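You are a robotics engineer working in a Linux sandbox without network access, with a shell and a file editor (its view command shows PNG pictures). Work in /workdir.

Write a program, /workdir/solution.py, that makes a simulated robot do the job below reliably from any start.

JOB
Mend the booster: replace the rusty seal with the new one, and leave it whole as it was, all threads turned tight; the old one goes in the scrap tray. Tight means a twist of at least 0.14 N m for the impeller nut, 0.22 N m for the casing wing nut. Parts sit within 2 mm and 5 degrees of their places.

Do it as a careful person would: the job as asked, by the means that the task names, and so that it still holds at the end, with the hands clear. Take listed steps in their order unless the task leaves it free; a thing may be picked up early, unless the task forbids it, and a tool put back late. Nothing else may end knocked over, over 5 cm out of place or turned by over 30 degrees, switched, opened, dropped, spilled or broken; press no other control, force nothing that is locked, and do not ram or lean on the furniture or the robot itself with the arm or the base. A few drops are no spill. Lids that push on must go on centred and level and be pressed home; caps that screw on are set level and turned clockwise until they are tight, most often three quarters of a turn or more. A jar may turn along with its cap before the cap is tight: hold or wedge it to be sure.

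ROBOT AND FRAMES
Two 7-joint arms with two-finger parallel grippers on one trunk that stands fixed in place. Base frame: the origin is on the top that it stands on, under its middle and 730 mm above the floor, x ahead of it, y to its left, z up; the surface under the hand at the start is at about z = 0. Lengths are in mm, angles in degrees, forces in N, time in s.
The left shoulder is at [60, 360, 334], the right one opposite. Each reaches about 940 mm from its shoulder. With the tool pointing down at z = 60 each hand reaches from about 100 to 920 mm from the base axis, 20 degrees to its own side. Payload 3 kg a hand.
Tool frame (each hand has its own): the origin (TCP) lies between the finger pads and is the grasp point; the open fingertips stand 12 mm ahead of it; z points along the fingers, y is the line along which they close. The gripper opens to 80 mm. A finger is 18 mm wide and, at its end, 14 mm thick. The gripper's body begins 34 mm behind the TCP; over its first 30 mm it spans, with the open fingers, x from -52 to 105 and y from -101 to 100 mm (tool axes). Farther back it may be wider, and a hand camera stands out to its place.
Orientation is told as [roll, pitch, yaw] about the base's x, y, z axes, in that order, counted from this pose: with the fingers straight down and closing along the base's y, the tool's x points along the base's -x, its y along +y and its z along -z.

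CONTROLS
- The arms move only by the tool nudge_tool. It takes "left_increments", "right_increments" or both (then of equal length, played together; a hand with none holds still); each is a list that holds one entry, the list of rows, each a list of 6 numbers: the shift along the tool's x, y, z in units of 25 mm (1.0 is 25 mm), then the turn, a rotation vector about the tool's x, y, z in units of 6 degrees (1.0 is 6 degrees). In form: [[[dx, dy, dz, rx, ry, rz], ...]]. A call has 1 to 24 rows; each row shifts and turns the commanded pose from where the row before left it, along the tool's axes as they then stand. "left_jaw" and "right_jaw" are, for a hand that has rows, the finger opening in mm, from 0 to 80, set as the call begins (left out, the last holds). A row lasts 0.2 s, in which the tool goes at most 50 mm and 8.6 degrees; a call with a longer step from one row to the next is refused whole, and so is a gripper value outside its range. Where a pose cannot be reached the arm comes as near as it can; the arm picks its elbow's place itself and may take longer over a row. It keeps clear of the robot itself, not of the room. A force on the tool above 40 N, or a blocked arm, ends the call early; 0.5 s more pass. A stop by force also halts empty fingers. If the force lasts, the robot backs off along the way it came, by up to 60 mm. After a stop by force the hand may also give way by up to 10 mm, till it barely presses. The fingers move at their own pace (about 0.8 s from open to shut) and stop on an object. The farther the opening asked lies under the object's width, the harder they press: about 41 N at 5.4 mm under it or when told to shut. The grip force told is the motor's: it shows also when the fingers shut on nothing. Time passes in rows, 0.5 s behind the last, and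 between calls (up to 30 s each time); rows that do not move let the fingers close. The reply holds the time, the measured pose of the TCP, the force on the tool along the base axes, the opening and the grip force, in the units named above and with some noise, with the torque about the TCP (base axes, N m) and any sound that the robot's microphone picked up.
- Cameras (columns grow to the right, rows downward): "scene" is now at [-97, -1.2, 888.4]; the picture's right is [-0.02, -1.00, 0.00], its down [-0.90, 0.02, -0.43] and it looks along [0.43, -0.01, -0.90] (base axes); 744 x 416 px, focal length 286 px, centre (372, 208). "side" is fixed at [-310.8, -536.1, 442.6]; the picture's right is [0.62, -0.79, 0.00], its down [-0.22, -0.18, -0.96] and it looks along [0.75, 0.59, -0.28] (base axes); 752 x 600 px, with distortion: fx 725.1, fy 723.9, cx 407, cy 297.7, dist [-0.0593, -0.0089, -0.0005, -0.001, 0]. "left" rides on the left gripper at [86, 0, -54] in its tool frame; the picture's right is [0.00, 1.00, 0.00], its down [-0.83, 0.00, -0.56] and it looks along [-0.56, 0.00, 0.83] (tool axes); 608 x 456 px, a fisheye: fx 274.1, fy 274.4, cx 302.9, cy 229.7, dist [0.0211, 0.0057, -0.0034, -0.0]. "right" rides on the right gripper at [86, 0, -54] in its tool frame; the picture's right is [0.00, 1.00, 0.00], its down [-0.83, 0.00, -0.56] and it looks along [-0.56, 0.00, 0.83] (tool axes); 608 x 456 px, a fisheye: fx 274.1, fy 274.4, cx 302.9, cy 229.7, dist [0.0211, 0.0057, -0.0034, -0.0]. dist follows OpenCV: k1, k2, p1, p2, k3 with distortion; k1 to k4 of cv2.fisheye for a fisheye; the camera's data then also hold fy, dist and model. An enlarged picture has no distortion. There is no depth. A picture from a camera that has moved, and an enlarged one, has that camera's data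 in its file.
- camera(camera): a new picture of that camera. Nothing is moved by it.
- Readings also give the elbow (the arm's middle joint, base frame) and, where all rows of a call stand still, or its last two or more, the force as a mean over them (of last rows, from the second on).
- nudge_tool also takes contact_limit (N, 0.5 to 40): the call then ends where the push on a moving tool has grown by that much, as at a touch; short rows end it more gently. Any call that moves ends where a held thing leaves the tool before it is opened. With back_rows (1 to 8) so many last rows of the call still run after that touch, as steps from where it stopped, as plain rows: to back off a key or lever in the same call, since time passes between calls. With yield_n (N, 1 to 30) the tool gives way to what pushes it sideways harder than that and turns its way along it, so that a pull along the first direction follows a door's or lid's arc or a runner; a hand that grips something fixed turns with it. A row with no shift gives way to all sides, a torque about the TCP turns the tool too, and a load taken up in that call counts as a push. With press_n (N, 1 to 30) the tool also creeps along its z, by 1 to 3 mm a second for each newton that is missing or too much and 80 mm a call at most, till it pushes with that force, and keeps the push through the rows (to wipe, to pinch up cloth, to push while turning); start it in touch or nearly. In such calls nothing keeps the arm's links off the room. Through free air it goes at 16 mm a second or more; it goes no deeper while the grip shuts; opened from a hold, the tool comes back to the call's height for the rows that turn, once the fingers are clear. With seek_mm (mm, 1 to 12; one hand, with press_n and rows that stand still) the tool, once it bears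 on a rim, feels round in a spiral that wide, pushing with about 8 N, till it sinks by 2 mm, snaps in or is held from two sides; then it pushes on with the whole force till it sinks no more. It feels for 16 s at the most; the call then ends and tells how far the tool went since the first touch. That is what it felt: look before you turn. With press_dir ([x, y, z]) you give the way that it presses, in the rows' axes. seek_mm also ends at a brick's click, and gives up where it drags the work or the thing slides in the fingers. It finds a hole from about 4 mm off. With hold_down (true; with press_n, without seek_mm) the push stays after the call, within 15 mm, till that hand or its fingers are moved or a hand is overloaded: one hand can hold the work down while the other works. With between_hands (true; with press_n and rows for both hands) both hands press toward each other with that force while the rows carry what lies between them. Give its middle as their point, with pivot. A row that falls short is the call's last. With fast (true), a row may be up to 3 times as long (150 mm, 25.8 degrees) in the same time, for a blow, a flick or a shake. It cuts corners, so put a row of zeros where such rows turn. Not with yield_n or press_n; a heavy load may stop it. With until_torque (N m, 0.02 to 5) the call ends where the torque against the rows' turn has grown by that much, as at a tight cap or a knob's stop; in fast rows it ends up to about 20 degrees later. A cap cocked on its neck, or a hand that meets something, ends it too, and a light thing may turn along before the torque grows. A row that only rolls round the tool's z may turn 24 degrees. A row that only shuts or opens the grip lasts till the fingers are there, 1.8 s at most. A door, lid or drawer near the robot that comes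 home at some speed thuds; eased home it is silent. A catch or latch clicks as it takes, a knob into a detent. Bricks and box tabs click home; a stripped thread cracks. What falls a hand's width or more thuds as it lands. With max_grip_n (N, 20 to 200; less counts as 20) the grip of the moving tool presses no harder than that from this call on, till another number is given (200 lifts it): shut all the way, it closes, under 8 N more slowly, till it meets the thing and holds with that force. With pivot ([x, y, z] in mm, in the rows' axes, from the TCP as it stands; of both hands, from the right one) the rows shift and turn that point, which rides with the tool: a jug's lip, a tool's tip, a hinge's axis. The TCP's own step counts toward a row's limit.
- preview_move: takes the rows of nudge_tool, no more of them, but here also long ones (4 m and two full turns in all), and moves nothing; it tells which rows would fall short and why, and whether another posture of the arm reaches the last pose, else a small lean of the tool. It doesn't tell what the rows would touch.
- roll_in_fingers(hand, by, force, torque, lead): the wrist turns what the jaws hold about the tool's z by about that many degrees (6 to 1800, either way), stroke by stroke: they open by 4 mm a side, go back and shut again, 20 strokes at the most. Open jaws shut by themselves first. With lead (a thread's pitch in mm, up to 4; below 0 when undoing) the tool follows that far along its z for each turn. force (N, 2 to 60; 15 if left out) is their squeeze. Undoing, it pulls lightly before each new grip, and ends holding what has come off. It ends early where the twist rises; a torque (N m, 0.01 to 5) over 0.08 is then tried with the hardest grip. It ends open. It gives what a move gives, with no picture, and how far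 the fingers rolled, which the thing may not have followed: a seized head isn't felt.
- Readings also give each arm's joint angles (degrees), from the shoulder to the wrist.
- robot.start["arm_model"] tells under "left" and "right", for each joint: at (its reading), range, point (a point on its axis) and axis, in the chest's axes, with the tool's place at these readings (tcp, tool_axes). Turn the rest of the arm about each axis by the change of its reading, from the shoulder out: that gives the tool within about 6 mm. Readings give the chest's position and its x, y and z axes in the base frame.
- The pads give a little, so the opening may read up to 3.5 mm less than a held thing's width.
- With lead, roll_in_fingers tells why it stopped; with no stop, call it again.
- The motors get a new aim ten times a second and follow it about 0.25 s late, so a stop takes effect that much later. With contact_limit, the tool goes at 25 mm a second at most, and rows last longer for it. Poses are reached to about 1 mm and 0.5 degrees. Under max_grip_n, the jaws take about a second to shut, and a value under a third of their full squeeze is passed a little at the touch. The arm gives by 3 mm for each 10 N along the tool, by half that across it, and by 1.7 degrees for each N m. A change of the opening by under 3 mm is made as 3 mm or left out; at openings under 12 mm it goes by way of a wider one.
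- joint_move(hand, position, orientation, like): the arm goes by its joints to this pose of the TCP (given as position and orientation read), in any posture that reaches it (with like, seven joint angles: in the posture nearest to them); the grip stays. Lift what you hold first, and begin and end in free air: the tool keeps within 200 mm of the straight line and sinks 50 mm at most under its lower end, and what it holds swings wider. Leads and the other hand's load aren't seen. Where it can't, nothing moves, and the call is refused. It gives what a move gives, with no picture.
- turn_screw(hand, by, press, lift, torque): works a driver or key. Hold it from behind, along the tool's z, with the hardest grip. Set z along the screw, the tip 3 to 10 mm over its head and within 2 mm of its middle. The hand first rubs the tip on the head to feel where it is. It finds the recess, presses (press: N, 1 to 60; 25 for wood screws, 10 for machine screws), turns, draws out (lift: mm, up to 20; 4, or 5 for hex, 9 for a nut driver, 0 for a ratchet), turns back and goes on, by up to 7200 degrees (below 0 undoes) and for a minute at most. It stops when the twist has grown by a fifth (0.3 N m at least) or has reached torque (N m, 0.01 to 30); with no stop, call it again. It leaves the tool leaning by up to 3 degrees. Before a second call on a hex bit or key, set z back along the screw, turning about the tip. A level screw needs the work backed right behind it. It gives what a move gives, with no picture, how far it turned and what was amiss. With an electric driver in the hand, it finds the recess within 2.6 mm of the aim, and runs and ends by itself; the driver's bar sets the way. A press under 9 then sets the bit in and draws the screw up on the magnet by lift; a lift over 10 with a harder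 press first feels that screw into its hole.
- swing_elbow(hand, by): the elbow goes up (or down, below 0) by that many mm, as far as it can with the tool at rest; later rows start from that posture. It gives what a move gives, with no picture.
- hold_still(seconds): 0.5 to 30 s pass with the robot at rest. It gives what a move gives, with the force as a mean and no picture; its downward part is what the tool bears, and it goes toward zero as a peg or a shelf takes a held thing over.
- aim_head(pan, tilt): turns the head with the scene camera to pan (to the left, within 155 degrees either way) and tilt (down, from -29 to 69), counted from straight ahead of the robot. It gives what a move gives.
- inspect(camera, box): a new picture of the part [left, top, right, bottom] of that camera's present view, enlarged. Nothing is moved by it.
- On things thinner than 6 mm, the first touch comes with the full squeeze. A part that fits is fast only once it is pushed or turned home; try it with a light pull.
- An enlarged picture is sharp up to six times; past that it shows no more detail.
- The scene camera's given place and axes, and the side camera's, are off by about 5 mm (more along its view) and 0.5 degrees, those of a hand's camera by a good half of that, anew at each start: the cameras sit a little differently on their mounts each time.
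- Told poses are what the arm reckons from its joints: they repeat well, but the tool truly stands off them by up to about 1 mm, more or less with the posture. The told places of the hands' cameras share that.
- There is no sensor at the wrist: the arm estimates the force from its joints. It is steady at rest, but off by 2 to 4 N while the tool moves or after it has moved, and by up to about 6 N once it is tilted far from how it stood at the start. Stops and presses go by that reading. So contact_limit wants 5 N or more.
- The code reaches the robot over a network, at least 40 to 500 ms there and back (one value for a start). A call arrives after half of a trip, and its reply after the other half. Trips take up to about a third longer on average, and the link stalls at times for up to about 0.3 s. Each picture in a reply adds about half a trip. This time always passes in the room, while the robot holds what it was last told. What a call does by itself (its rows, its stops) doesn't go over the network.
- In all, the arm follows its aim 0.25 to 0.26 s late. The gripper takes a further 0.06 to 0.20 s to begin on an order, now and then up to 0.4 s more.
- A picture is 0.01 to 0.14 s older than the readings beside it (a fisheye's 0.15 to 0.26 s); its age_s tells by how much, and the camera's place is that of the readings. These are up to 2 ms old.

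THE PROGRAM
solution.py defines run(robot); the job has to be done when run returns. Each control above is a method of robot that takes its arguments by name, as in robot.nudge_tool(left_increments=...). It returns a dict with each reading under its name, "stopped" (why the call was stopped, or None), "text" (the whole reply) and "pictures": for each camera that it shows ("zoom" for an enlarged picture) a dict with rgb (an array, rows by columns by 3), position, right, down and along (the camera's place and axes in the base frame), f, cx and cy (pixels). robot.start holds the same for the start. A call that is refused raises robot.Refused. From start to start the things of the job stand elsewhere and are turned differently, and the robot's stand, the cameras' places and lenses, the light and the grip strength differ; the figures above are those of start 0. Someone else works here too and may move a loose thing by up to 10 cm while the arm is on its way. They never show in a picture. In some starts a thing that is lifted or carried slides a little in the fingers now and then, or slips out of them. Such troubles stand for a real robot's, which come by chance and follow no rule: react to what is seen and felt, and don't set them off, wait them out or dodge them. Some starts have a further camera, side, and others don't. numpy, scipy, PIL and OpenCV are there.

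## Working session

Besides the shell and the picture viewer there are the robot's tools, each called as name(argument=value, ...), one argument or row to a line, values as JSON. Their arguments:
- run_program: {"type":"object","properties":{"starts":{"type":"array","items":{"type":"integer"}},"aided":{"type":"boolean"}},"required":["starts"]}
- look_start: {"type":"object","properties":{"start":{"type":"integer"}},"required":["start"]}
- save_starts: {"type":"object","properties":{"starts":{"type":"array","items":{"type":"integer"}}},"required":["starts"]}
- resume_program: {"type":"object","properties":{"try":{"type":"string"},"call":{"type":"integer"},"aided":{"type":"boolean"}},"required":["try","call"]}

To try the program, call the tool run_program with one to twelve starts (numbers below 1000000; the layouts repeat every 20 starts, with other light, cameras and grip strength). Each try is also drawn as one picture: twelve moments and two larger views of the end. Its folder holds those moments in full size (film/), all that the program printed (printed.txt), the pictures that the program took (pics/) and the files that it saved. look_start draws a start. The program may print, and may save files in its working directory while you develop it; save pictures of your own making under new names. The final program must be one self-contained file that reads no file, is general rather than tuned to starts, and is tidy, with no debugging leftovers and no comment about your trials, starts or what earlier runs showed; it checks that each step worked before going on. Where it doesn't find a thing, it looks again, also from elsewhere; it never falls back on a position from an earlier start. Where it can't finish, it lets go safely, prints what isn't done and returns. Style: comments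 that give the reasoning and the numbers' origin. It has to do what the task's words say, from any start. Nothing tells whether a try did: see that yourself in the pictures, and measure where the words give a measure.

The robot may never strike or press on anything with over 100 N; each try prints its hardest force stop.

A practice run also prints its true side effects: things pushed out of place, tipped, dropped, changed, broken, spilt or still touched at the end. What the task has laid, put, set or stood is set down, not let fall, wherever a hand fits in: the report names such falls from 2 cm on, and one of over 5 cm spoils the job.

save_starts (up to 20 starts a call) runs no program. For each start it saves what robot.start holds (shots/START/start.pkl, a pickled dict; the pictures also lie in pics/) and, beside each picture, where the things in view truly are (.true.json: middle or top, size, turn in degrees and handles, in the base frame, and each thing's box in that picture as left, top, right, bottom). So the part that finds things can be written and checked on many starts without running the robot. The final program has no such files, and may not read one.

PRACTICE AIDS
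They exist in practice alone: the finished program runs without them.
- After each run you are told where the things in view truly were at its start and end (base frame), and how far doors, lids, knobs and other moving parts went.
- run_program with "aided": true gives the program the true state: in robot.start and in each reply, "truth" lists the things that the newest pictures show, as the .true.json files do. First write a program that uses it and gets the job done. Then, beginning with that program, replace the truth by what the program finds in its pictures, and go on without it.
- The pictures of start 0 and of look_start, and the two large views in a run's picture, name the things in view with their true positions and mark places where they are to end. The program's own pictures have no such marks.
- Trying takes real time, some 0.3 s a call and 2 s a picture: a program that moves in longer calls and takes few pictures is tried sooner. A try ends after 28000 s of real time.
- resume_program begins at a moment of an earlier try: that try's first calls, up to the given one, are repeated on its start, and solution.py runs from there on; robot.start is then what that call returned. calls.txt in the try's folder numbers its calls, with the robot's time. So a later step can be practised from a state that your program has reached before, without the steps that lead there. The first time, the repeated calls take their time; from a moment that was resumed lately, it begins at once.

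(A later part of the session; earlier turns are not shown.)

```bash
cd /workdir && cat src/40_parts.py src/50_coarse.py src/60_bench.py
```

```text
# ------------------------------------------------------------------ the parts
# An outline is given the camera's bearing, because only the near half of a foot shows.

STUD = 58.0  # from the shaft to each stud, along the pump's y
STUD_TOP, SHAFT_TOP = 135.0, 128.7


def near_arc(radius, z, facing):
    return circle(radius, z, arc=(facing - 60, facing + 60))


def seal_outline(facing):
    return np.concatenate([circle(13.8, 16), circle(6.4, 15.7), near_arc(14, 0.6, facing)])


def spacer_outline(facing):
    return np.concatenate([circle(10.8, 9), circle(7, 9), circle(6.2, 8.4), near_arc(11, 0.6, facing)])


def impeller_outline(facing):
    return np.concatenate([circle(28.9, 9.6), circle(17.05, 9.6), circle(10, 11.7), circle(5.35, 11.6),
                           near_arc(29, 0.5, facing)])


def hex_outline(facing):
    corners = np.array([spin(angle) @ [10.97, 0, 0] for angle in range(0, 360, 60)])  # 19 across flats
    strokes = [polygon(corners + [0, 0, 13], 6), circle(4.2, 13)]
    for i, corner in enumerate(corners):
        if abs(wrap(60 * i - 30 - facing)) < 61:
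            strokes.append(line(corners[i - 1], corner, 5))
    return np.concatenate(strokes)


def wing_outline(facing):
    strokes = [circle(3.4, 8.5), near_arc(8, 0, facing)]
    for turn in (0, 180):
        half = [circle(8, 7.7, arc=(25, 155)), circle(6.8, 9, arc=(25, 155))]
        for side in (-2, 2):
            half += [line((8, side, 14), (13, side, 19), 4), line((13, side, 19), (17, side, 19), 4)]
        strokes.append(np.concatenate(half) @ spin(turn).T)
    return np.concatenate(strokes)


def casing_top():
    """The inlet pipe's rim and the shoulder of the body."""
    return np.concatenate([circle(14.25, 68.3), circle(18, 68), circle(36.9, 45.15), circle(39.9, 41.75)])


def casing_outline(facing):
    strokes = [casing_top()]
    for side in (-1, 1):
        lug, outward = (0, side * STUD), 90 * side
        strokes += [circle(3.5, 45, lug), circle(9.5, 45, lug, arc=(outward - 110, outward + 110))]
    return np.concatenate(strokes)


def closed_pump():
    """The casing and the hubs of both wing nuts, whichever way their wings stand."""
    hubs = [circle(radius, z, (0, side)) for side in (-STUD, STUD)
            for radius, z in ((3.4, 135.5), (6.8, 136), (8, 134.7))]
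    return np.concatenate([casing_top() + [0, 0, 82]] + hubs)


# A part that has fallen may lie anyhow, so it also has a body: strokes along its edges, each followed
# by the normals of the two faces that meet there.

def prism(corners, rise):
    corners, rise = np.array(corners, float), np.array(rise, float)
    lasts, up = np.roll(corners, 1, 0), rise / np.linalg.norm(rise)
    sides = np.cross(corners - lasts, up)
    sides *= np.sign(sides[0] @ (corners[0] - corners.mean(0))) / np.linalg.norm(sides, axis=1)[:, None]
    edges = []
    for last, corner, side, beyond in zip(lasts, corners, sides, np.roll(sides, -1, 0)):
        for start, end, face in ((last, corner, -up), (last + rise, corner + rise, up),
                                 (corner, corner + rise, beyond)):
            strokes = line(start, end, math.ceil(np.linalg.norm(end - start) / 3))
            edges += [(*stroke, side, face) for stroke in strokes]
    return np.array(edges)


def drum(radius, low, high, count=None):
    count = count or int(2.2 * radius + 4)
    return prism([spin(360 * i / count) @ [radius, 0, low] for i in range(count)], (0, 0, high - low))


def ring(radius, z, facing):
    """A circle drawn on a body: on its top (facing 1), under its foot (-1) or round its side (0)."""
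    return np.array([(*stroke, (0, 0, facing) if facing else stroke.mean(0) * [1, 1, 0] / radius, (0, 0, 0))
                     for stroke in circle(radius, z, count=int(2 * radius + 4))])


def visible(body, toward):
    """The strokes of a body that show from that side: sharp edges, and the flanks of what is round."""
    facing = body[:, 2:] @ toward > 0
    sharp = (body[:, 2] * body[:, 3]).sum(1) < 0.8
    return body[np.where(sharp, facing.any(1), facing[:, 0] != facing[:, 1]), :2]


WING = [(8, 3.1), (11, 4.3), (17.8, 11.3), (18.4, 16.2), (15.6, 19.3), (11.9, 17.8), (6.4, 9.5)]
WING_BODY = [drum(8, 0.2, 7.9), ring(3.4, 8.5, 1), ring(6.8, 9, 1), ring(4.2, 0, -1),
             *(prism([(side * x, -2, z) for x, z in WING], (0, 4, 0)) for side in (-1, 1))]
CASING_BODY = [drum(18.7, 45.2, 68), ring(14.25, 68.3, 1), ring(36.9, 45.15, 1), ring(39.9, 41.75, 1)]
HEX_BODY = [drum(10.97, 0, 13, 6), ring(4.2, 13, 1), ring(4.2, 0, -1)]
IMPELLER_BODY = [drum(29, 0.2, 9.6), ring(17.05, 9.6, 1), ring(10, 11.7, 1), ring(5.35, 11.6, 1),
                 ring(5.35, 0.2, -1)]
SPACER_BODY = [drum(10.9, 0.2, 8.8), ring(6.3, 8.6, 1), ring(6.3, 0.4, -1)]
SEAL_BODY = [drum(13.9, 0.2, 15.8), ring(14, 3.5, 0), ring(14, 12.7, 0), ring(6.4, 15.7, 1), ring(6.4, 0.3, -1)]


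@dataclass(eq=False)
class Part:
    name: str
    outline: Callable
    body: list
    radius: float  # of its footprint
    height: float
    seat: float  # height of its foot on the pump
    grip: float  # of the TCP over its foot; on the bench the fingertips need 12.4 of that
    width: float  # what the opening reads with it in the fingers
    jaw: float  # the opening with which the fingers pass it
    proof: float  # share of its body's edges that shows it lying somewhere; lookalikes stay under that
    colours: tuple = ('grey', 'steel')  # the second one shows on the pump's black plate
    reversible: bool = False  # either end may be up
    steepest: float = 180.0  # tilt that a fall may leave it with; the broad ones don't tumble
    period: float = 0.0  # the hand's yaw for a grip recurs at this angle; 0 if it is round
    side: float = 0.0  # of its seat, along the pump's y
    pitch: float = 0.0
    tight: float = 0.0  # the twist asked for
    guided: float = 2.0  # from this far over its seat, it can be let go and pushed home
    where: np.ndarray = None  # None while it is in the hand or not yet found
    fallen: bool = False  # it has slipped and hasn't been seen standing since
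    home: np.ndarray = None  # the hand's pose for setting it aside
    pickup: np.ndarray = None  # and the one for taking it from where it lay at first


def wing_nut(name, side):
    """It is held by the hub, with its wings between the fingers; open, they pass round the wings."""
    return Part(name, wing_outline, WING_BODY, radius=19, height=19.5, seat=127, grip=14.5, width=14.7,
                jaw=39, proof=0.45, period=180, side=side, pitch=1.0, tight=0.22)


LEFT_NUT, RIGHT_NUT = wing_nut('left wing nut', STUD), wing_nut('right wing nut', -STUD)
CASING = Part('casing', casing_outline, CASING_BODY, radius=69, height=68, seat=82, grip=62, width=37.6,
              jaw=54, proof=0.4, colours=('blue',), steepest=50, period=180)
HEX_NUT = Part('impeller nut', hex_outline, HEX_BODY, radius=11, height=13, seat=119, grip=14.5, width=18.3,
               jaw=30, proof=0.6, reversible=True, period=60, pitch=1.25, tight=0.14)
IMPELLER = Part('impeller', impeller_outline, IMPELLER_BODY, radius=29, height=12, seat=107, grip=14.5,
                width=57.4, jaw=74, proof=0.5, colours=('brass',), steepest=90)
SPACER = Part('spacer', spacer_outline, SPACER_BODY, radius=11, height=9, seat=98, grip=14, width=21, jaw=34,
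              proof=0.65, reversible=True)
# On the shaft a seal can't be gripped lower than 20: the camera's bracket would meet a stud.
OLD_SEAL = Part('rusty seal', seal_outline, SEAL_BODY, radius=14, height=16, seat=82, grip=20, width=26.8,
                jaw=35, proof=0.45, colours=('rust',), reversible=True)
NEW_SEAL = Part('new seal', seal_outline, SEAL_BODY, radius=14, height=16, seat=82, grip=15, width=26.8,
                jaw=42, proof=0.45, guided=28)

STACK = [LEFT_NUT, RIGHT_NUT, CASING, HEX_NUT, IMPELLER, SPACER]  # in the order in which they come off
PARTS = STACK + [OLD_SEAL, NEW_SEAL]


def outline_at(view, part, where):
    return part.outline(bearing(where, view.place) - where[3])


def corners(part):
    """Points of a part as it lies. Of the casing, only the inlet pipe fits between the fingers."""
    points = placed(np.concatenate(part.body[:1] if part is CASING else part.body)[:, 0], part.where)
    floor = points[:, 2].min()
    return points - [0, 0, floor if floor < 5.5 else 0]  # on the bench, heights are seen up to 3 too high


def tint(view, colour, strokes, where):
    return float(sample(view.paint(colour), view.project(placed(strokes, where))).mean())


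def fit(view, part, guess, shifts, step, turn):
    """Find an upright part at one of the shifts, `step` apart, and within `turn` degrees of a guess.

    Returns its pose and the share of its outline that lies on edges.
    """
    yaw_step = math.degrees(max(1.5 * step, 1.5) / part.radius)  # the rim moves by 1.5 steps
    turns = math.ceil(min(turn, part.period / 2) / yaw_step)
    ranked = []
    for yaw in guess[3] + yaw_step * np.arange(-turns, turns + 1):
        start = upright(guess, guess[2], yaw)
        ranked.append(search(view, outline_at(view, part, start), [start], shifts, 0.8 * step))
    best = max(ranked, key=lambda entry: entry[0])[1]
    # From one view, height and distance can't be told apart, so only one of them is left free.
    leeway = [0.15, 0.15, 2] if shifts[:, 2].any() else [2, 2, 0]
    where, share = refine(view, outline_at(view, part, best), best,
                          np.diag([*leeway, 5 if part.period else 0, 0, 0])[:4])
    if part is CASING:  # only the outlet's brass ring tells its front from its back
        front, back = (tint(view, 'brass', line((x, -10, 44), (x, 10, 44), 6), where) for x in (-58, 58))
        where[3] += 180 if back > front + 0.2 else 0
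    if part is NEW_SEAL and tint(view, 'rust', circle(11, 16), where) > 0.4:  # that is the old one
        share = 0.0
    return where, share


def blobs(views, part, places):
    """The places, as (score, place), at which all views show a patch of the part's colour and size."""
    size, scores = min(part.radius, 12 if part.radius < 20 else 35), np.ones(len(places))
    for view in views:
        span, patches = size * view.scale(places.mean(0)), 0
        disc = cv2.getStructuringElement(cv2.MORPH_ELLIPSE, (round(3.4 * span),) * 2)  # too big for the part
        for colour in part.colours:
            small = cv2.morphologyEx(view.paint(colour), cv2.MORPH_TOPHAT, disc)
            inner, outer = (cv2.GaussianBlur(small, (0, 0), share * span) for share in (0.5, 1.5))
            patches = np.maximum(patches, inner - outer)
        scores = np.minimum(scores, sample(patches, view.project(places)[None])[0])
    while scores.max() > 0.12:  # a part in plain view scores 0.3 to 0.6
        best = scores.argmax()
        yield scores[best], places[best]
        scores[np.linalg.norm(places[:, :2] - places[best, :2], axis=1) < size + 4] = 0


def attitudes(part, step):
    """The ways in which a part can lie, `step` degrees apart."""
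    yaws = np.arange(0, part.period, step) if part.pitch else [0]  # of the casing, only the round top counts
    for tilt in np.linspace(0, part.steepest, math.ceil(part.steepest / step) + 1):
        count = math.ceil(360 * math.sin(math.radians(tilt)) / step) or 1
        for heading, yaw in itertools.product(np.arange(count) * 360 / count, yaws):
            yield attitude([0, 0, 0, yaw, *spin(heading)[:2, 0] * tilt])


def fit_fallen(views, part, guess, reach):
    """Find a part in any attitude, with its middle within `reach` of a guess.

    Returns its pose and, for the worse view, the share of its outline that lies on edges.
    """
    body = np.concatenate(part.body) - np.outer([1, 1, 0, 0], [0, 0, part.height / 2])
    turn = math.degrees(4.5 / min(part.radius, 40))  # moves its rim by 4.5
    shifts = np.concatenate([grid(reach, reach / 6) + [0, 0, reach * i / 3] for i in range(-3, 4)])

    def outline(view, axes):
        return visible(body, (view.place - guess) @ axes) @ axes.T

    def locate(axes):
        scores = sum(agreement(view, outline(view, axes)[::2] + guess, shifts, reach / 10) for view in views)
        return scores.max(), axes, [guess + shifts[scores.argmax()]] * len(views)

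    def slide(axes, middles, step):
        """The views disagree by up to a millimetre, so from here on each has its own middle."""
        found = [search(view, outline(view, axes), [upright(middle, middle[2])],
                        grid(7 * step, step) @ view.axes.T, 0.8 * step) for view, middle in zip(views, middles)]
        return sum(score for score, _ in found), axes, [where[:3] for _, where in found]

    def polish(axes, middles):
        nudges = np.array(list(itertools.product((-1, 0, 1), (-1, 0, 1), (-1, 0, 1) if part.pitch else [0])))
        for share, step in ((0.4, 0.7), (0.2, 0.4), (0.08, 0.25)):
            turns = Rotation.from_rotvec(nudges * share * turn, degrees=True).as_matrix()
            _, axes, middles = max((slide(axes @ each, middles, step) for each in turns), key=lambda entry: entry[0])
        share = min(evidence(view, outline(view, axes) + middle) for view, middle in zip(views, middles))
        return (share - 0.3) * len(outline(views[0], axes)) ** 0.5, share, axes, middles  # more edges count for more

    ranked = sorted(map(locate, attitudes(part, turn)), key=lambda entry: -entry[0])
    _, share, axes, middles = max((polish(*entry[1:]) for entry in ranked[:24]), key=lambda entry: entry[0])
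    middle = meeting_point(views, middles)
    if part is NEW_SEAL:  # its foot is the black end
        top, foot = (sum(sample(view.tints()[..., 2], view.project(middle + strokes)).mean()
                         for view in views for strokes in [visible(ring(13.9, z, 0) @ axes.T, view.place - middle)])
                     for z in (6.5, -6.5))
        upside_down = foot > top
    else:
        upside_down = part.reversible and axes[2, 2] < 0
    axes = axes * [1, -1, -1] if upside_down else axes
    return lying(middle - axes[:, 2] * part.height / 2, axes), share
# ------------------------------------------------------------------ the big things

def leaflet_rim(margin):
    """The leaflet's face, 420 x 306 mm, leaning back 30 degrees; its origin is the middle of its foot."""
    slope = np.array([0.5, 0.0, 0.866])
    low, high, side = -margin * slope, (306 + margin) * slope, np.array([0, 210.0 + margin, 0])
    return polygon([low - side, low + side, high + side, high - side], 9)


def spot_pump(view):
    blue = view.paint('blue')
    patches = [(circle(32, 114), blue), (circle(18, 124), blue), (circle(52, 114), 1 - 0.7 * blue)]
    return probe(view, patches, [0], BENCH + grid(380, 5))


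def spot_leaflet(view):
    white = view.paint('white')
    patches = [(leaflet_rim(-12), white), (leaflet_rim(-70), white), (leaflet_rim(20), 1 - white)]
    where = probe(view, patches, range(-60, 61, 6), BENCH + grid(380, 15))[1]
    patches = [(leaflet_rim(-4), white), (leaflet_rim(6), 1 - white)]
    return probe(view, patches, where[3] + np.arange(-6, 7), where[:3] + grid(30, 2))


def spot_tray(view, around=BENCH, reach=380):
    """A red patch of about its size first, then its rim, which is 4.5 wide round a floor of 100 x 80."""
    red = view.paint('red')
    patches = [(rectangle(50, 40, 15, 6), red), (rectangle(25, 20, 4, 2), red),
               (rectangle(64, 54, 15, 6), 1 - 0.8 * red)]
    where = probe(view, patches, range(0, 180, 15), around + grid(reach, 8))[1]
    patches = [(rectangle(52.5, 42.5, 25, 12), red), (rectangle(58, 48, 25, 12), 1 - 0.8 * red)]
    return probe(view, patches, where[3] + np.arange(-30, 31, 2), where[:3] + grid(14, 1))


def spot_seal(view):
    """Only a first guess: a grey dot of its size with wood all round."""
    return probe(view, [(circle(9, 12), view.paint('grey')), (circle(23, 8), view.paint('wood'))],
                 [0], BENCH + grid(380, 3))


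def spot_walls(view):
    """The x and y at which the bench ends, ahead and on the left: where no 50 mm of wood are seen."""
    x, y = np.meshgrid(np.arange(100, 1000, 5.0), np.arange(-500, 1000, 5.0))
    wood = sample(view.paint('wood'), view.project(np.dstack([x, y, 0 * x]))) > 0.5
    wood = cv2.morphologyEx(wood.astype(np.uint8), cv2.MORPH_OPEN, np.ones((10, 10), np.uint8)) > 0
    return np.array([x[wood].max(), y[wood].max()])

# ------------------------------------------------------------------ keeping clear

MARGIN = 6.0  # between the hand and anything that it isn't meant to touch
ROOMY = 12.0  # the same where there is a choice of place


def hand_boxes(opening, load=None):
    """The hand as boxes [middle, half size] in tool axes, as measured in pictures and by touch."""
    half = opening / 2
    boxes = [[(0, 0, 2), (9.5, half + 14.5, 10.4)],  # fingers
             [(0, 0, -21), (11, half + 27, 13)],  # their shanks
             [(0, 0, -95), (27, 103, 61)],  # body
             [(27, 0, -67), (81, 17, 26)],  # camera and its bracket
             [(0, 0, -175), (46, 46, 90)]]  # flange and last joint
    if load:
        boxes.append([(0, 0, load.grip - load.height / 2), (load.radius, load.radius, load.height / 2)])
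    return np.array(boxes)


def balls(strokes, radius):
    points = strokes.mean(1)
    return np.column_stack([points, np.full(len(points), radius)])


def moved(cloud, where):
    return np.column_stack([placed(cloud[:, :3], where), cloud[:, 3]])


def motor_cloud():
    """Base plate, shaft, motor, terminal box, feet, lugs and studs, as balls [x, y, z, radius]."""
    cloud = [balls(rectangle(58, 66, 4, 16), 6), balls(line((0, 0, 82), (0, 0, SHAFT_TOP - 6), 6), 6)]
    cloud += [balls(circle(37, z, count=24), 10) for z in (15, 30, 45, 60, 75)]
    cloud += [balls(rectangle(9, 20, z, 5) + [54, 0, 0], 5) for z in (30, 45, 60)]
    for side in (-STUD, STUD):
        cloud += [balls(rectangle(11, 5, 10, 3) + [0, 0.97 * side, 0], 8),
                  balls(line((0, 0.7 * side, 72), (0, 1.1 * side, 72), 3), 11),
                  balls(line((0, side, 80), (0, side, STUD_TOP), 10), 4)]
    return np.concatenate(cloud)


def part_cloud(part):
    if part is CASING:
        return np.concatenate([balls(circle(31, z, count=20), 10) for z in (10, 35)] + [
            balls(circle(11, 60, count=8), 9), balls(line((0, -65, 37), (0, 65, 37), 10), 11),
            balls(line((-30, 0, 29), (-55, 0, 29), 3), 17)])
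    return np.concatenate([balls(circle(part.radius - 4, z, count=12), 4) for z in (4, part.height - 4)])


def leaflet_cloud():
    """Its face and the prop behind; the balls' size covers the head camera's error as well."""
    return np.concatenate([balls(line((x, -210, z), (x, 210, z), 28), 14) for z in range(0, 266, 15)
                           for x in (0.577 * z, 193 - 0.15 * z)])


def wall_cloud(ahead, left):
    """Balls so large that they are flat, set 25 nearer for the head camera's error."""
    return np.array([[ahead + 1e5, 0, 0, 1e5 + 25], [0, left + 1e5, 0, 1e5 + 25]])


def robot_cloud(shoulder):
    """The left arm's base and the head's post, on the slim side: the robot has the last word on them."""
    x, y = shoulder * [1, -1]
    return np.concatenate([balls(line((x, y, 0), (x, y, 420), 14), 95),
                           balls(line((0, 0, 0), (0, 0, 120), 10), 16)])


class Bench:
    """What stands where, and how near the hand would come to it."""

    def __init__(self, shoulder):
        self.shoulder = shoulder
        self.pump = self.tray = self.leaflet = self.walls = None
        self.barred = []  # poses that the arm failed to get to

    def cloud(self, *ignored, homes=False):
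        """Everything but these parts; with `homes`, also the others as they will stand when set aside."""
        clouds = [robot_cloud(self.shoulder), wall_cloud(*self.walls), moved(motor_cloud(), self.pump),
                  moved(leaflet_cloud(), self.leaflet)]
        clouds += [moved(balls(rectangle(52.5, 42.5, z, 18), 3.5), self.tray) for z in (10, 22.5)]
        for part in PARTS:
            if part not in ignored and part.where is not None:
                clouds.append(moved(part_cloud(part), part.where))
            if part not in ignored and homes and part.home is not None:
                clouds.append(moved(part_cloud(part), upright(part.home, 0, part.home[3])))
        return np.concatenate(clouds)

    def seat(self, part):
        return upright(self.pump[:3] + spin(self.pump[3]) @ [0, part.side, 0], part.seat, self.pump[3])

    def vacant(self, places, part):
        """Those of the places at which nothing else is known to be."""
        others = [[*other.where[:2], other.where[2] + other.height / 2, min(other.radius, 30)]
                  for other in PARTS if other is not part and other.where is not None]
        for *middle, radius in [*self.cloud(part), *others, [*self.pump[:3], 52]]:
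            places = places[np.linalg.norm(places - middle, axis=1) > radius + 1]
        return places

    def explains(self, part, where):
        """True if what looks like the part there is its twin, or something known that lies on the bench."""
        if where[2] < 50:
            return not len(self.vacant(placed([[0, 0, part.height / 2]], where), part))
        return any(np.linalg.norm(other.where[:3] - where[:3]) < 10 for other in PARTS
                   if other.body is part.body and other is not part and other.where is not None)

    def holds(self, point):
        """True for the part of the bench that belongs to this job; other work lies farther off."""
        return point[0] > 40 and (point[:2] < self.walls).all() and gap(point, self.pump) < 490

    def bars(self, there):
        return any(gap(aloft(there), aloft(failed)) < 20 and np.abs(there[3:] - failed[3:]).max() < 20
                   for failed in self.barred)

    def clearance(self, poses, boxes, cloud):
        """The least distance between the hand and anything else over these poses, up to 30."""
        least = 30.0
        for there in poses:
            axes = tool_axes(*there[3:])
            near = cloud[np.linalg.norm(cloud[:, :3] - backed(there, 110)[:3], axis=1) - cloud[:, 3] < 260]
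            outside = np.abs(((near[:, :3] - there[:3]) @ axes)[:, None] - boxes[:, 0]) - boxes[:, 1]
            distances = np.linalg.norm(np.maximum(outside, 0), axis=2).min(1)
            # The wrist's bend lies 88 toward the shoulder and reaches 135 to each side.
            for side in (-65, 0, 65):
                bend = there[:3] - WRIST * axes[:, 2] + spin(bearing(there, self.shoulder)) @ [88, side, 0]
                distances = np.minimum(distances, np.linalg.norm(near[:, :3] - bend, axis=1) - 78)
            least = (distances - near[:, 3]).min(initial=least)
        return least

    def free_spots(self, part):
        """Places in reach with room for a part, the handiest first; none beside the head's post."""
        cloud = self.cloud(part, homes=True)
        spots = [spot for spot in BENCH + grid(600, 15)
                 if self.holds(spot) and spot[0] > 120 and FOLDED + 15 < gap(spot, self.shoulder) < STRETCHED - 25
                 and (np.linalg.norm(cloud[:, :2] - spot[:2], axis=1) - cloud[:, 3]).min() > part.radius + 20]
        handy = self.shoulder + [360, 100]
        return sorted(spots, key=lambda spot: gap(spot, self.pump) + 1.5 * gap(spot, handy))

    def hinders(self, part, home):
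        """True if the part, set aside like that, would be in the hand's way to another."""
        body = moved(part_cloud(part), upright(home, 0, home[3]))
        return any(self.clearance([there], hand_boxes(other.jaw, other), body) < ROOMY
                   for other in PARTS if other is not part
                   for there in (other.home, other.pickup) if there is not None and gap(there, home) < 220)
```

```bash
cd /workdir && cat src/30_vision.py; cat dev/mk.sh dev/full.py dev/t38.py dev/t39.py
```

```text
# ------------------------------------------------------------------ pictures

BENCH = np.array([330.0, 0.0, 0.0])  # middle of the area that both arms can work in


class View:
    """A picture with its camera.

    `error` is the camera's shift and turn in its own axes, `wood` the bench's tint in that camera.
    """

    def __init__(self, picture, error=np.zeros(6), wood=None):
        self.picture, self.wood = picture, wood
        self.rgb = np.asarray(picture['rgb'], np.float32)
        self.tensors, self.paints = {}, {}
        self.correct(error)

    def correct(self, error):
        told = np.array([self.picture[key] for key in ('right', 'down', 'along')], float).T
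        self.place = np.array(self.picture['position'], float) + told @ error[:3]
        self.axes = told @ Rotation.from_rotvec(error[3:], degrees=True).as_matrix()

    def project(self, points):
        x, y, z = np.moveaxis((np.asarray(points, float) - self.place) @ self.axes, -1, 0)
        lens = self.picture
        if lens.get('model') == 'fisheye':
            off = np.maximum(np.hypot(x, y), 1e-9)
            angle = np.arctan2(off, z)
            scale = angle * np.polyval([*lens['dist'][::-1], 1.0], angle ** 2) / off
        else:
            scale = 1 / np.maximum(z, 1e-3)
        return np.stack([lens['cx'] + lens['f'] * x * scale,
                         lens['cy'] + lens.get('fy', lens['f']) * y * scale], -1)

    def scale(self, point):
        """Pixels per mm at a point."""
        ends = self.project([point, point + self.axes[:, 0]])
        return float(np.linalg.norm(ends[1] - ends[0]))

    def edges(self, blur):
        """Colour structure tensor, scaled so that a step of n grey levels gives n squared."""
        blur = round(max(blur, 0.8), 1)
        if blur not in self.tensors:
            soft = cv2.GaussianBlur(self.rgb, (0, 0), blur)
            gain = math.sqrt(2 * math.pi * (blur ** 2 + 1)) / 8  # Sobel's weights add up to 8
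            dx, dy = (cv2.Sobel(soft, cv2.CV_32F, i, 1 - i) * gain for i in (1, 0))
            self.tensors[blur] = np.dstack([(dx * dx).mean(2), (dx * dy).mean(2), (dy * dy).mean(2)])
        return self.tensors[blur]

    def contrast(self, pixels, normals, blur):
        """Edge strength across and along the given normals."""
        xx, xy, yy = np.moveaxis(sample(self.edges(blur), pixels), -1, 0)
        nx, ny = normals[..., 0], normals[..., 1]
        across = np.maximum(xx * nx * nx + 2 * xy * nx * ny + yy * ny * ny, 0)
        return np.sqrt(across), np.sqrt(np.maximum(xx + yy - across, 0))

    def tints(self):
        """log(R/B), log(R/G) and log brightness: shade changes only the last."""
        logs = np.log(cv2.GaussianBlur(self.rgb, (0, 0), 0.7) + 8)
        return np.dstack([logs[..., 0] - logs[..., 2], logs[..., 0] - logs[..., 1], logs.mean(2)])

    def learn_wood(self):
        """Take the wood's tint from a wide view, in which most of the bench is bare."""
        pixels = self.project(BENCH + grid(330, 10))
        pixels = pixels[((pixels > 0) & (pixels < self.rgb.shape[1::-1])).all(1)]
        tints = sample(self.tints(), pixels[None])[0]
        self.wood = np.median(tints[tints[:, 0] > np.percentile(tints[:, 0], 40)], axis=0)

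    def paint(self, colour):
        """A map from 0 to 1 of one colour, judged against the wood so that the cast drops out."""
        if not self.paints:
            warm, ruddy, light = np.moveaxis(self.tints() - self.wood, -1, 0)

            def ramp(values, start, end):
                return np.clip((values - start) / (end - start), 0, 1)

            # Against wood, log(R/B) is -1.4 on the pump, -0.35 on grey and white and +0.6 on brass;
            # log(R/G) is +0.4 on rust and +1 on the tray.
            blue, red = ramp(warm, -0.7, -1.1), ramp(ruddy, 0.35, 0.65)
            grey = ramp(warm, -0.1, -0.25) * (1 - blue)
            brass = ramp(warm, 0.2, 0.45) * (1 - red)
            self.paints = {'blue': blue, 'red': red, 'grey': grey, 'brass': brass,
                           'white': grey * ramp(light, 0.1, 0.35), 'steel': grey * ramp(light, -0.9, -0.4),
                           'rust': (red + brass) * ramp(ruddy, 0.8, 0.65),
                           'wood': (1 - blue) * (1 - red) * (1 - grey) * (1 - brass)}
        return self.paints[colour]

    def outline(self, strokes):
        """Middles and normals in the picture of short 3-D strokes [..., 2, 3]."""
        ends = self.project(strokes)
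        run = ends[..., 1, :] - ends[..., 0, :]
        run /= np.maximum(np.linalg.norm(run, axis=-1, keepdims=True), 1e-9)
        return ends.mean(-2), run[..., ::-1] * [1, -1]


def meeting_point(views, points):
    """The point nearest to the lines of sight from each view to its point."""
    rays = [(point - view.place) / np.linalg.norm(point - view.place) for view, point in zip(views, points)]
    across = [np.eye(3) - np.outer(ray, ray) for ray in rays]
    return np.linalg.solve(sum(across), sum(each @ point for each, point in zip(across, points)))


def sample(image, pixels):
    pixels = np.clip(pixels, -9, 9999).astype(np.float32)
    return cv2.remap(image, pixels[..., 0], pixels[..., 1], cv2.INTER_LINEAR)


def circle(radius, z, centre=(0.0, 0.0), count=None, arc=(0, 360)):
    """A level circle, or an arc of it, as short strokes."""
    count = count or int(min(16 + 2 * radius, 56) * (arc[1] - arc[0]) / 360)
    angles = np.radians(arc[0] + (np.arange(count)[:, None] + [0.45, 0.55]) * (arc[1] - arc[0]) / count)
    return np.stack([centre[0] + radius * np.cos(angles), centre[1] + radius * np.sin(angles),
                     np.full(angles.shape, float(z))], -1)


def line(start, end, count):
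    shares = (np.arange(count)[:, None, None] + np.array([0.45, 0.55])[:, None]) / count
    return np.array(start, float) + shares * (np.array(end, float) - start)


def polygon(corners, count):
    return np.concatenate([line(corners[i - 1], corner, count) for i, corner in enumerate(corners)])


def rectangle(half_x, half_y, z, count):
    return polygon([(half_x, half_y, z), (-half_x, half_y, z), (-half_x, -half_y, z),
                    (half_x, -half_y, z)], count)


def attitude(where):
    """Axes of a part at [x, y, z, yaw, tilt about base x, tilt about base y]."""
    return Rotation.from_rotvec([where[4], where[5], 0.0], degrees=True).as_matrix() @ spin(where[3])


def lying(foot, axes):
    """The `where` of a part with these axes."""
    slope = math.degrees(math.acos(np.clip(axes[2, 2], -1, 1)))
    tilt = slope * spin(bearing((0, 0), axes[:, 2]))[:2, 1]
    return np.array([*foot, bearing((0, 0), attitude([0, 0, 0, 0, *tilt]).T @ axes[:, 0]), *tilt])


def placed(strokes, where):
    return strokes @ attitude(where).T + where[:3]


def match(view, strokes, reach, blur=1.0):
    """For each stroke the nearest edge within `reach` pixels: its place, normal and weight."""
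    middles, normals = view.outline(strokes)
    steps = np.arange(-reach - 0.5, reach + 0.6, 0.5)
    pixels = middles[:, None] + steps[:, None] * normals[:, None]
    across, along = view.contrast(pixels, normals[:, None], blur)
    before, here, after = across[:, :-2], across[:, 1:-1], across[:, 2:]
    # An edge peaks across the stroke and runs within 27 degrees of it; under 5 levels it is grain.
    peak = (here >= before) & (here > after) & (here > 5) & (here > 2 * along[:, 1:-1])
    merit = peak * here / (here + 15) * np.exp(-0.5 * (steps[1:-1] / reach) ** 2)
    rows, best = np.arange(len(merit)), merit.argmax(1)
    a, b, c = before[rows, best], here[rows, best], after[rows, best]
    shift = steps[1:-1][best] + 0.25 * (a - c) / np.minimum(a - 2 * b + c, -1e-6) * peak[rows, best]
    return middles + shift[:, None] * normals, normals, peak[rows, best] * b / (b + 15)


def misfit(view, strokes, matched):
    found, normals, weights = matched
    return weights * ((view.project(strokes.mean(1)) - found) * normals).sum(1)


def refine(view, strokes, where, freedom):
    """Pull an outline onto the picture's edges.

    Each row of `freedom` is a change of `where` that is to be expected. Returns the pose and the
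    share of the outline that lies on an edge.
    """
    def edges_near(there, reach, pixels):
        return match(view, placed(strokes, there), max(reach * view.scale(where[:3]), pixels))

    def misfits(trial):
        return np.append(misfit(view, placed(strokes, where + trial @ freedom), matched), 0.5 * trial)

    amounts = np.zeros(len(freedom))
    for reach in (1.2, 0.8, 0.5, 0.35):  # mm
        matched = edges_near(where + amounts @ freedom, reach, 1.5)
        amounts = least_squares(misfits, amounts, loss='soft_l1', f_scale=0.5, max_nfev=12).x
    best = where + amounts @ freedom
    return best, float((edges_near(best, 0.3, 1.0)[2] > 0).mean())


def evidence(view, strokes):
    """The share of an outline that lies on edges, among the strokes of its worst direction.

    Counted over all of them, any straight edge would pass for a ring seen from the side.
    """
    _, normals, weights = match(view, strokes, max(0.4 * view.scale(strokes[0, 0]), 1.0))
    return min(np.average(weights > 0, weights=(normals @ spin(angle)[:2, 0]) ** 2) for angle in range(0, 180, 15))


def agreement(view, strokes, shifts, blur):
    """How well an outline lies on the picture's edges when moved by each shift; `blur` is in mm."""
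    middles, normals = strokes.mean(1), view.outline(strokes)[1]
    scores = []
    for some in np.array_split(shifts, 1 + len(shifts) // 4000):
        across, along = view.contrast(view.project(middles + some[:, None]), normals, blur * view.scale(middles.mean(0)))
        scores.append((across / (across + 20) - 0.7 * along / (along + 20)).mean(1))
    return np.concatenate(scores)


def search(view, strokes, starts, shifts, blur):
    """The best score of an outline at any start pose moved by any shift, and that pose."""
    scores = np.array([agreement(view, placed(strokes, where), shifts, blur) for where in starts])
    start, shift = np.unravel_index(scores.argmax(), scores.shape)
    return scores.max(), starts[start] + np.append(shifts[shift], [0, 0, 0])


def probe(view, patches, yaws, places):
    """Coarse search by colour. `patches` holds (strokes, colour map) pairs that should agree.

    Returns the product of the patches' mean values at the best place, and that pose.
    """
    best = (-1.0, None)
    for yaw in yaws:
        scores = np.ones(len(places))
        for strokes, image in patches:
            points = strokes.mean(1) @ spin(yaw).T
            scores *= np.concatenate([sample(image, view.project(points + part[:, None])).mean(1)
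                                      for part in np.array_split(places, 1 + len(places) // 8000)])
        if scores.max() > best[0]:
            best = (float(scores.max()), np.array([*places[scores.argmax()], yaw, 0, 0]))
    return best


def grid(reach, step):
    """Level shifts that fill a disc."""
    ticks = np.arange(-math.floor(reach / step), math.floor(reach / step) + 1) * step
    x, y = np.meshgrid(ticks, ticks)
    return np.stack([x, y, 0 * x], -1)[np.hypot(x, y) <= reach]


def calibrate(views, strokes, where):
    """The hand camera's mounting error and a fixed part's pose, from views all round that part."""
    def unpack(values):
        for view in views:
            view.correct(values[:6])
        return where + [values[6], values[7], 0, values[8], 0, 0]

    expected = np.array([3, 3, 5, 0.3, 0.3, 0.3, 9, 9, 9])  # the mount's stated tolerance
    values = np.zeros(9)
    for reach in (12.0, 2.0, 0.0, 0.0):
        here = unpack(values)
        matches = []
        for view in views:
            # At first the views disagree by millimetres, so each finds the part on its own.
            own = here
            if reach:
                own = search(view, strokes, [here], grid(reach, 0.5), 0.5)[1]
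                own = refine(view, strokes, own, np.diag([1, 1, 2, 1, 0, 0])[:4])[0]
            matches.append(match(view, placed(strokes, own), max(0.4 * view.scale(here[:3]), 1.5)))

        def misfits(trial):
            outline = placed(strokes, unpack(trial))
            return np.concatenate([trial / expected]
                                  + [misfit(v, outline, m) for v, m in zip(views, matches)])

        values = least_squares(misfits, values, loss='soft_l1', f_scale=0.5, max_nfev=25).x
    shares = [(m[2] > 0).mean() for m in matches]
    return values[:6], unpack(values), shares


class HandCamera:
    """The camera on a hand, with what has been learnt about it."""

    def __init__(self, robot, arm):
        self.robot, self.arm = robot, arm
        self.lens = robot.start['pictures'][arm.side]
        self.mount = {key: arm.axes.T @ self.lens[key] for key in ('right', 'down', 'along')}
        self.offset = arm.axes.T @ (self.lens['position'] - arm.position)
        self.error, self.wood = np.zeros(6), None

    def learn_wood(self):
        view = View(self.robot.camera(camera=self.arm.side)['pictures'][self.arm.side])
        view.learn_wood()
        self.wood = view.wood

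    def look(self, point, radius):
        """An enlarged picture of what lies within `radius` of a point."""
        now = {key: self.arm.axes @ axis for key, axis in self.mount.items()}
        now['position'] = self.arm.position + self.arm.axes @ self.offset
        whole = View({**self.lens, **now}, self.error, self.wood)
        return enlarge(self.robot, self.arm.side, whole, point, radius, self.error)


def enlarge(robot, camera, whole, point, radius, error=np.zeros(6)):
    size = np.array(whole.rgb.shape[1::-1], float)
    half = min(whole.picture['f'] * radius / np.linalg.norm(point[:3] - whole.place), size[1] / 2)
    middle = np.clip(whole.project(point[:3]), half, size - half)
    reply = robot.inspect(camera=camera, box=np.append(middle - half, middle + half).tolist())
    return View(reply['pictures']['zoom'], error, whole.wood)


#!/bin/bash
# mk.sh test.py [state.pkl ...]   (the state whose aim is nearest to the resumed pose is used)
cd /workdir
T=$1; shift
{ cat src/*.py dev/devtools.py dev/spyjob.py
if [ -n "$1" ]; then python3 - "$@" <<'PY'
import sys,pickle,base64,zlib,numpy as np
S=[]
for f in sys.argv[1:]:
    s=pickle.load(open(f,'rb'))
    s['lens']=dict(s['lens']); s['lens']['rgb']=np.zeros(np.shape(s['lens']['rgb'])[:2]+(3,),np.uint8); S.append(s)
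print('STATE = %r'%base64.b64encode(zlib.compress(pickle.dumps(S))).decode())
PY
fi
cat $T; } > solution.py; python3 -m py_compile solution.py && python3 -m pyflakes solution.py 2>/dev/null | head
def run(robot):
    mend(dev_job(robot))
CAP = 250
def run(robot):
    job = load_job(robot)
    for part in PARTS[::-1]:
        if not part.fallen or part.where[2] > 50: continue
        part.where = upright(part.where[:2] + [25, -20])
        try:
            job.persist(job.stand, part); print('STOOD', part.name, SPY.n)
        except Trouble as e: print('TROUBLE', part.name, e); job.withdraw()
    job.withdraw()
CAP = 500
def run(robot):
    job = dev_job(robot); arm = job.arm
    rng = np.random.default_rng(int(abs(robot.start['right_position'][0] * 10)))
    done = set(); rise = job.rise
    def rise_and_drop():
        part = job.held
        if part and not part.fallen and arm.aim[2] < job.height() - 5:
            key = (part.name, arm.aim[2] > 100)
            if key not in done:
                done.add(key)
                if rng.random() < 0.4:
                    top = aloft(arm.aim, job.height())
                    there = arm.aim + (top - arm.aim) * (1 if key[1] else rng.uniform(0.4, 1)) + [*rng.normal(0, 1.5, 2), 0, 0, rng.uniform(-1, 1) * (4 if part is CASING else 8 if key[1] else 20)]
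                    arm.go(there, step=20); arm.go(there + [0, 0, 0.1, 0, 0], jaw=arm.opening + 6, rest=3); arm.go(pose(there, there[2] + 25, there[3]))
                    print('DROP', *key, int(there[2]), SPY.n)
                    job.held, part.where, part.fallen = None, upright(there), True
                    save_state(job, 'state_drop_%d.pkl' % SPY.n)
                    raise Mishap('-')
        rise()
    job.rise = rise_and_drop
    mend(job)
```

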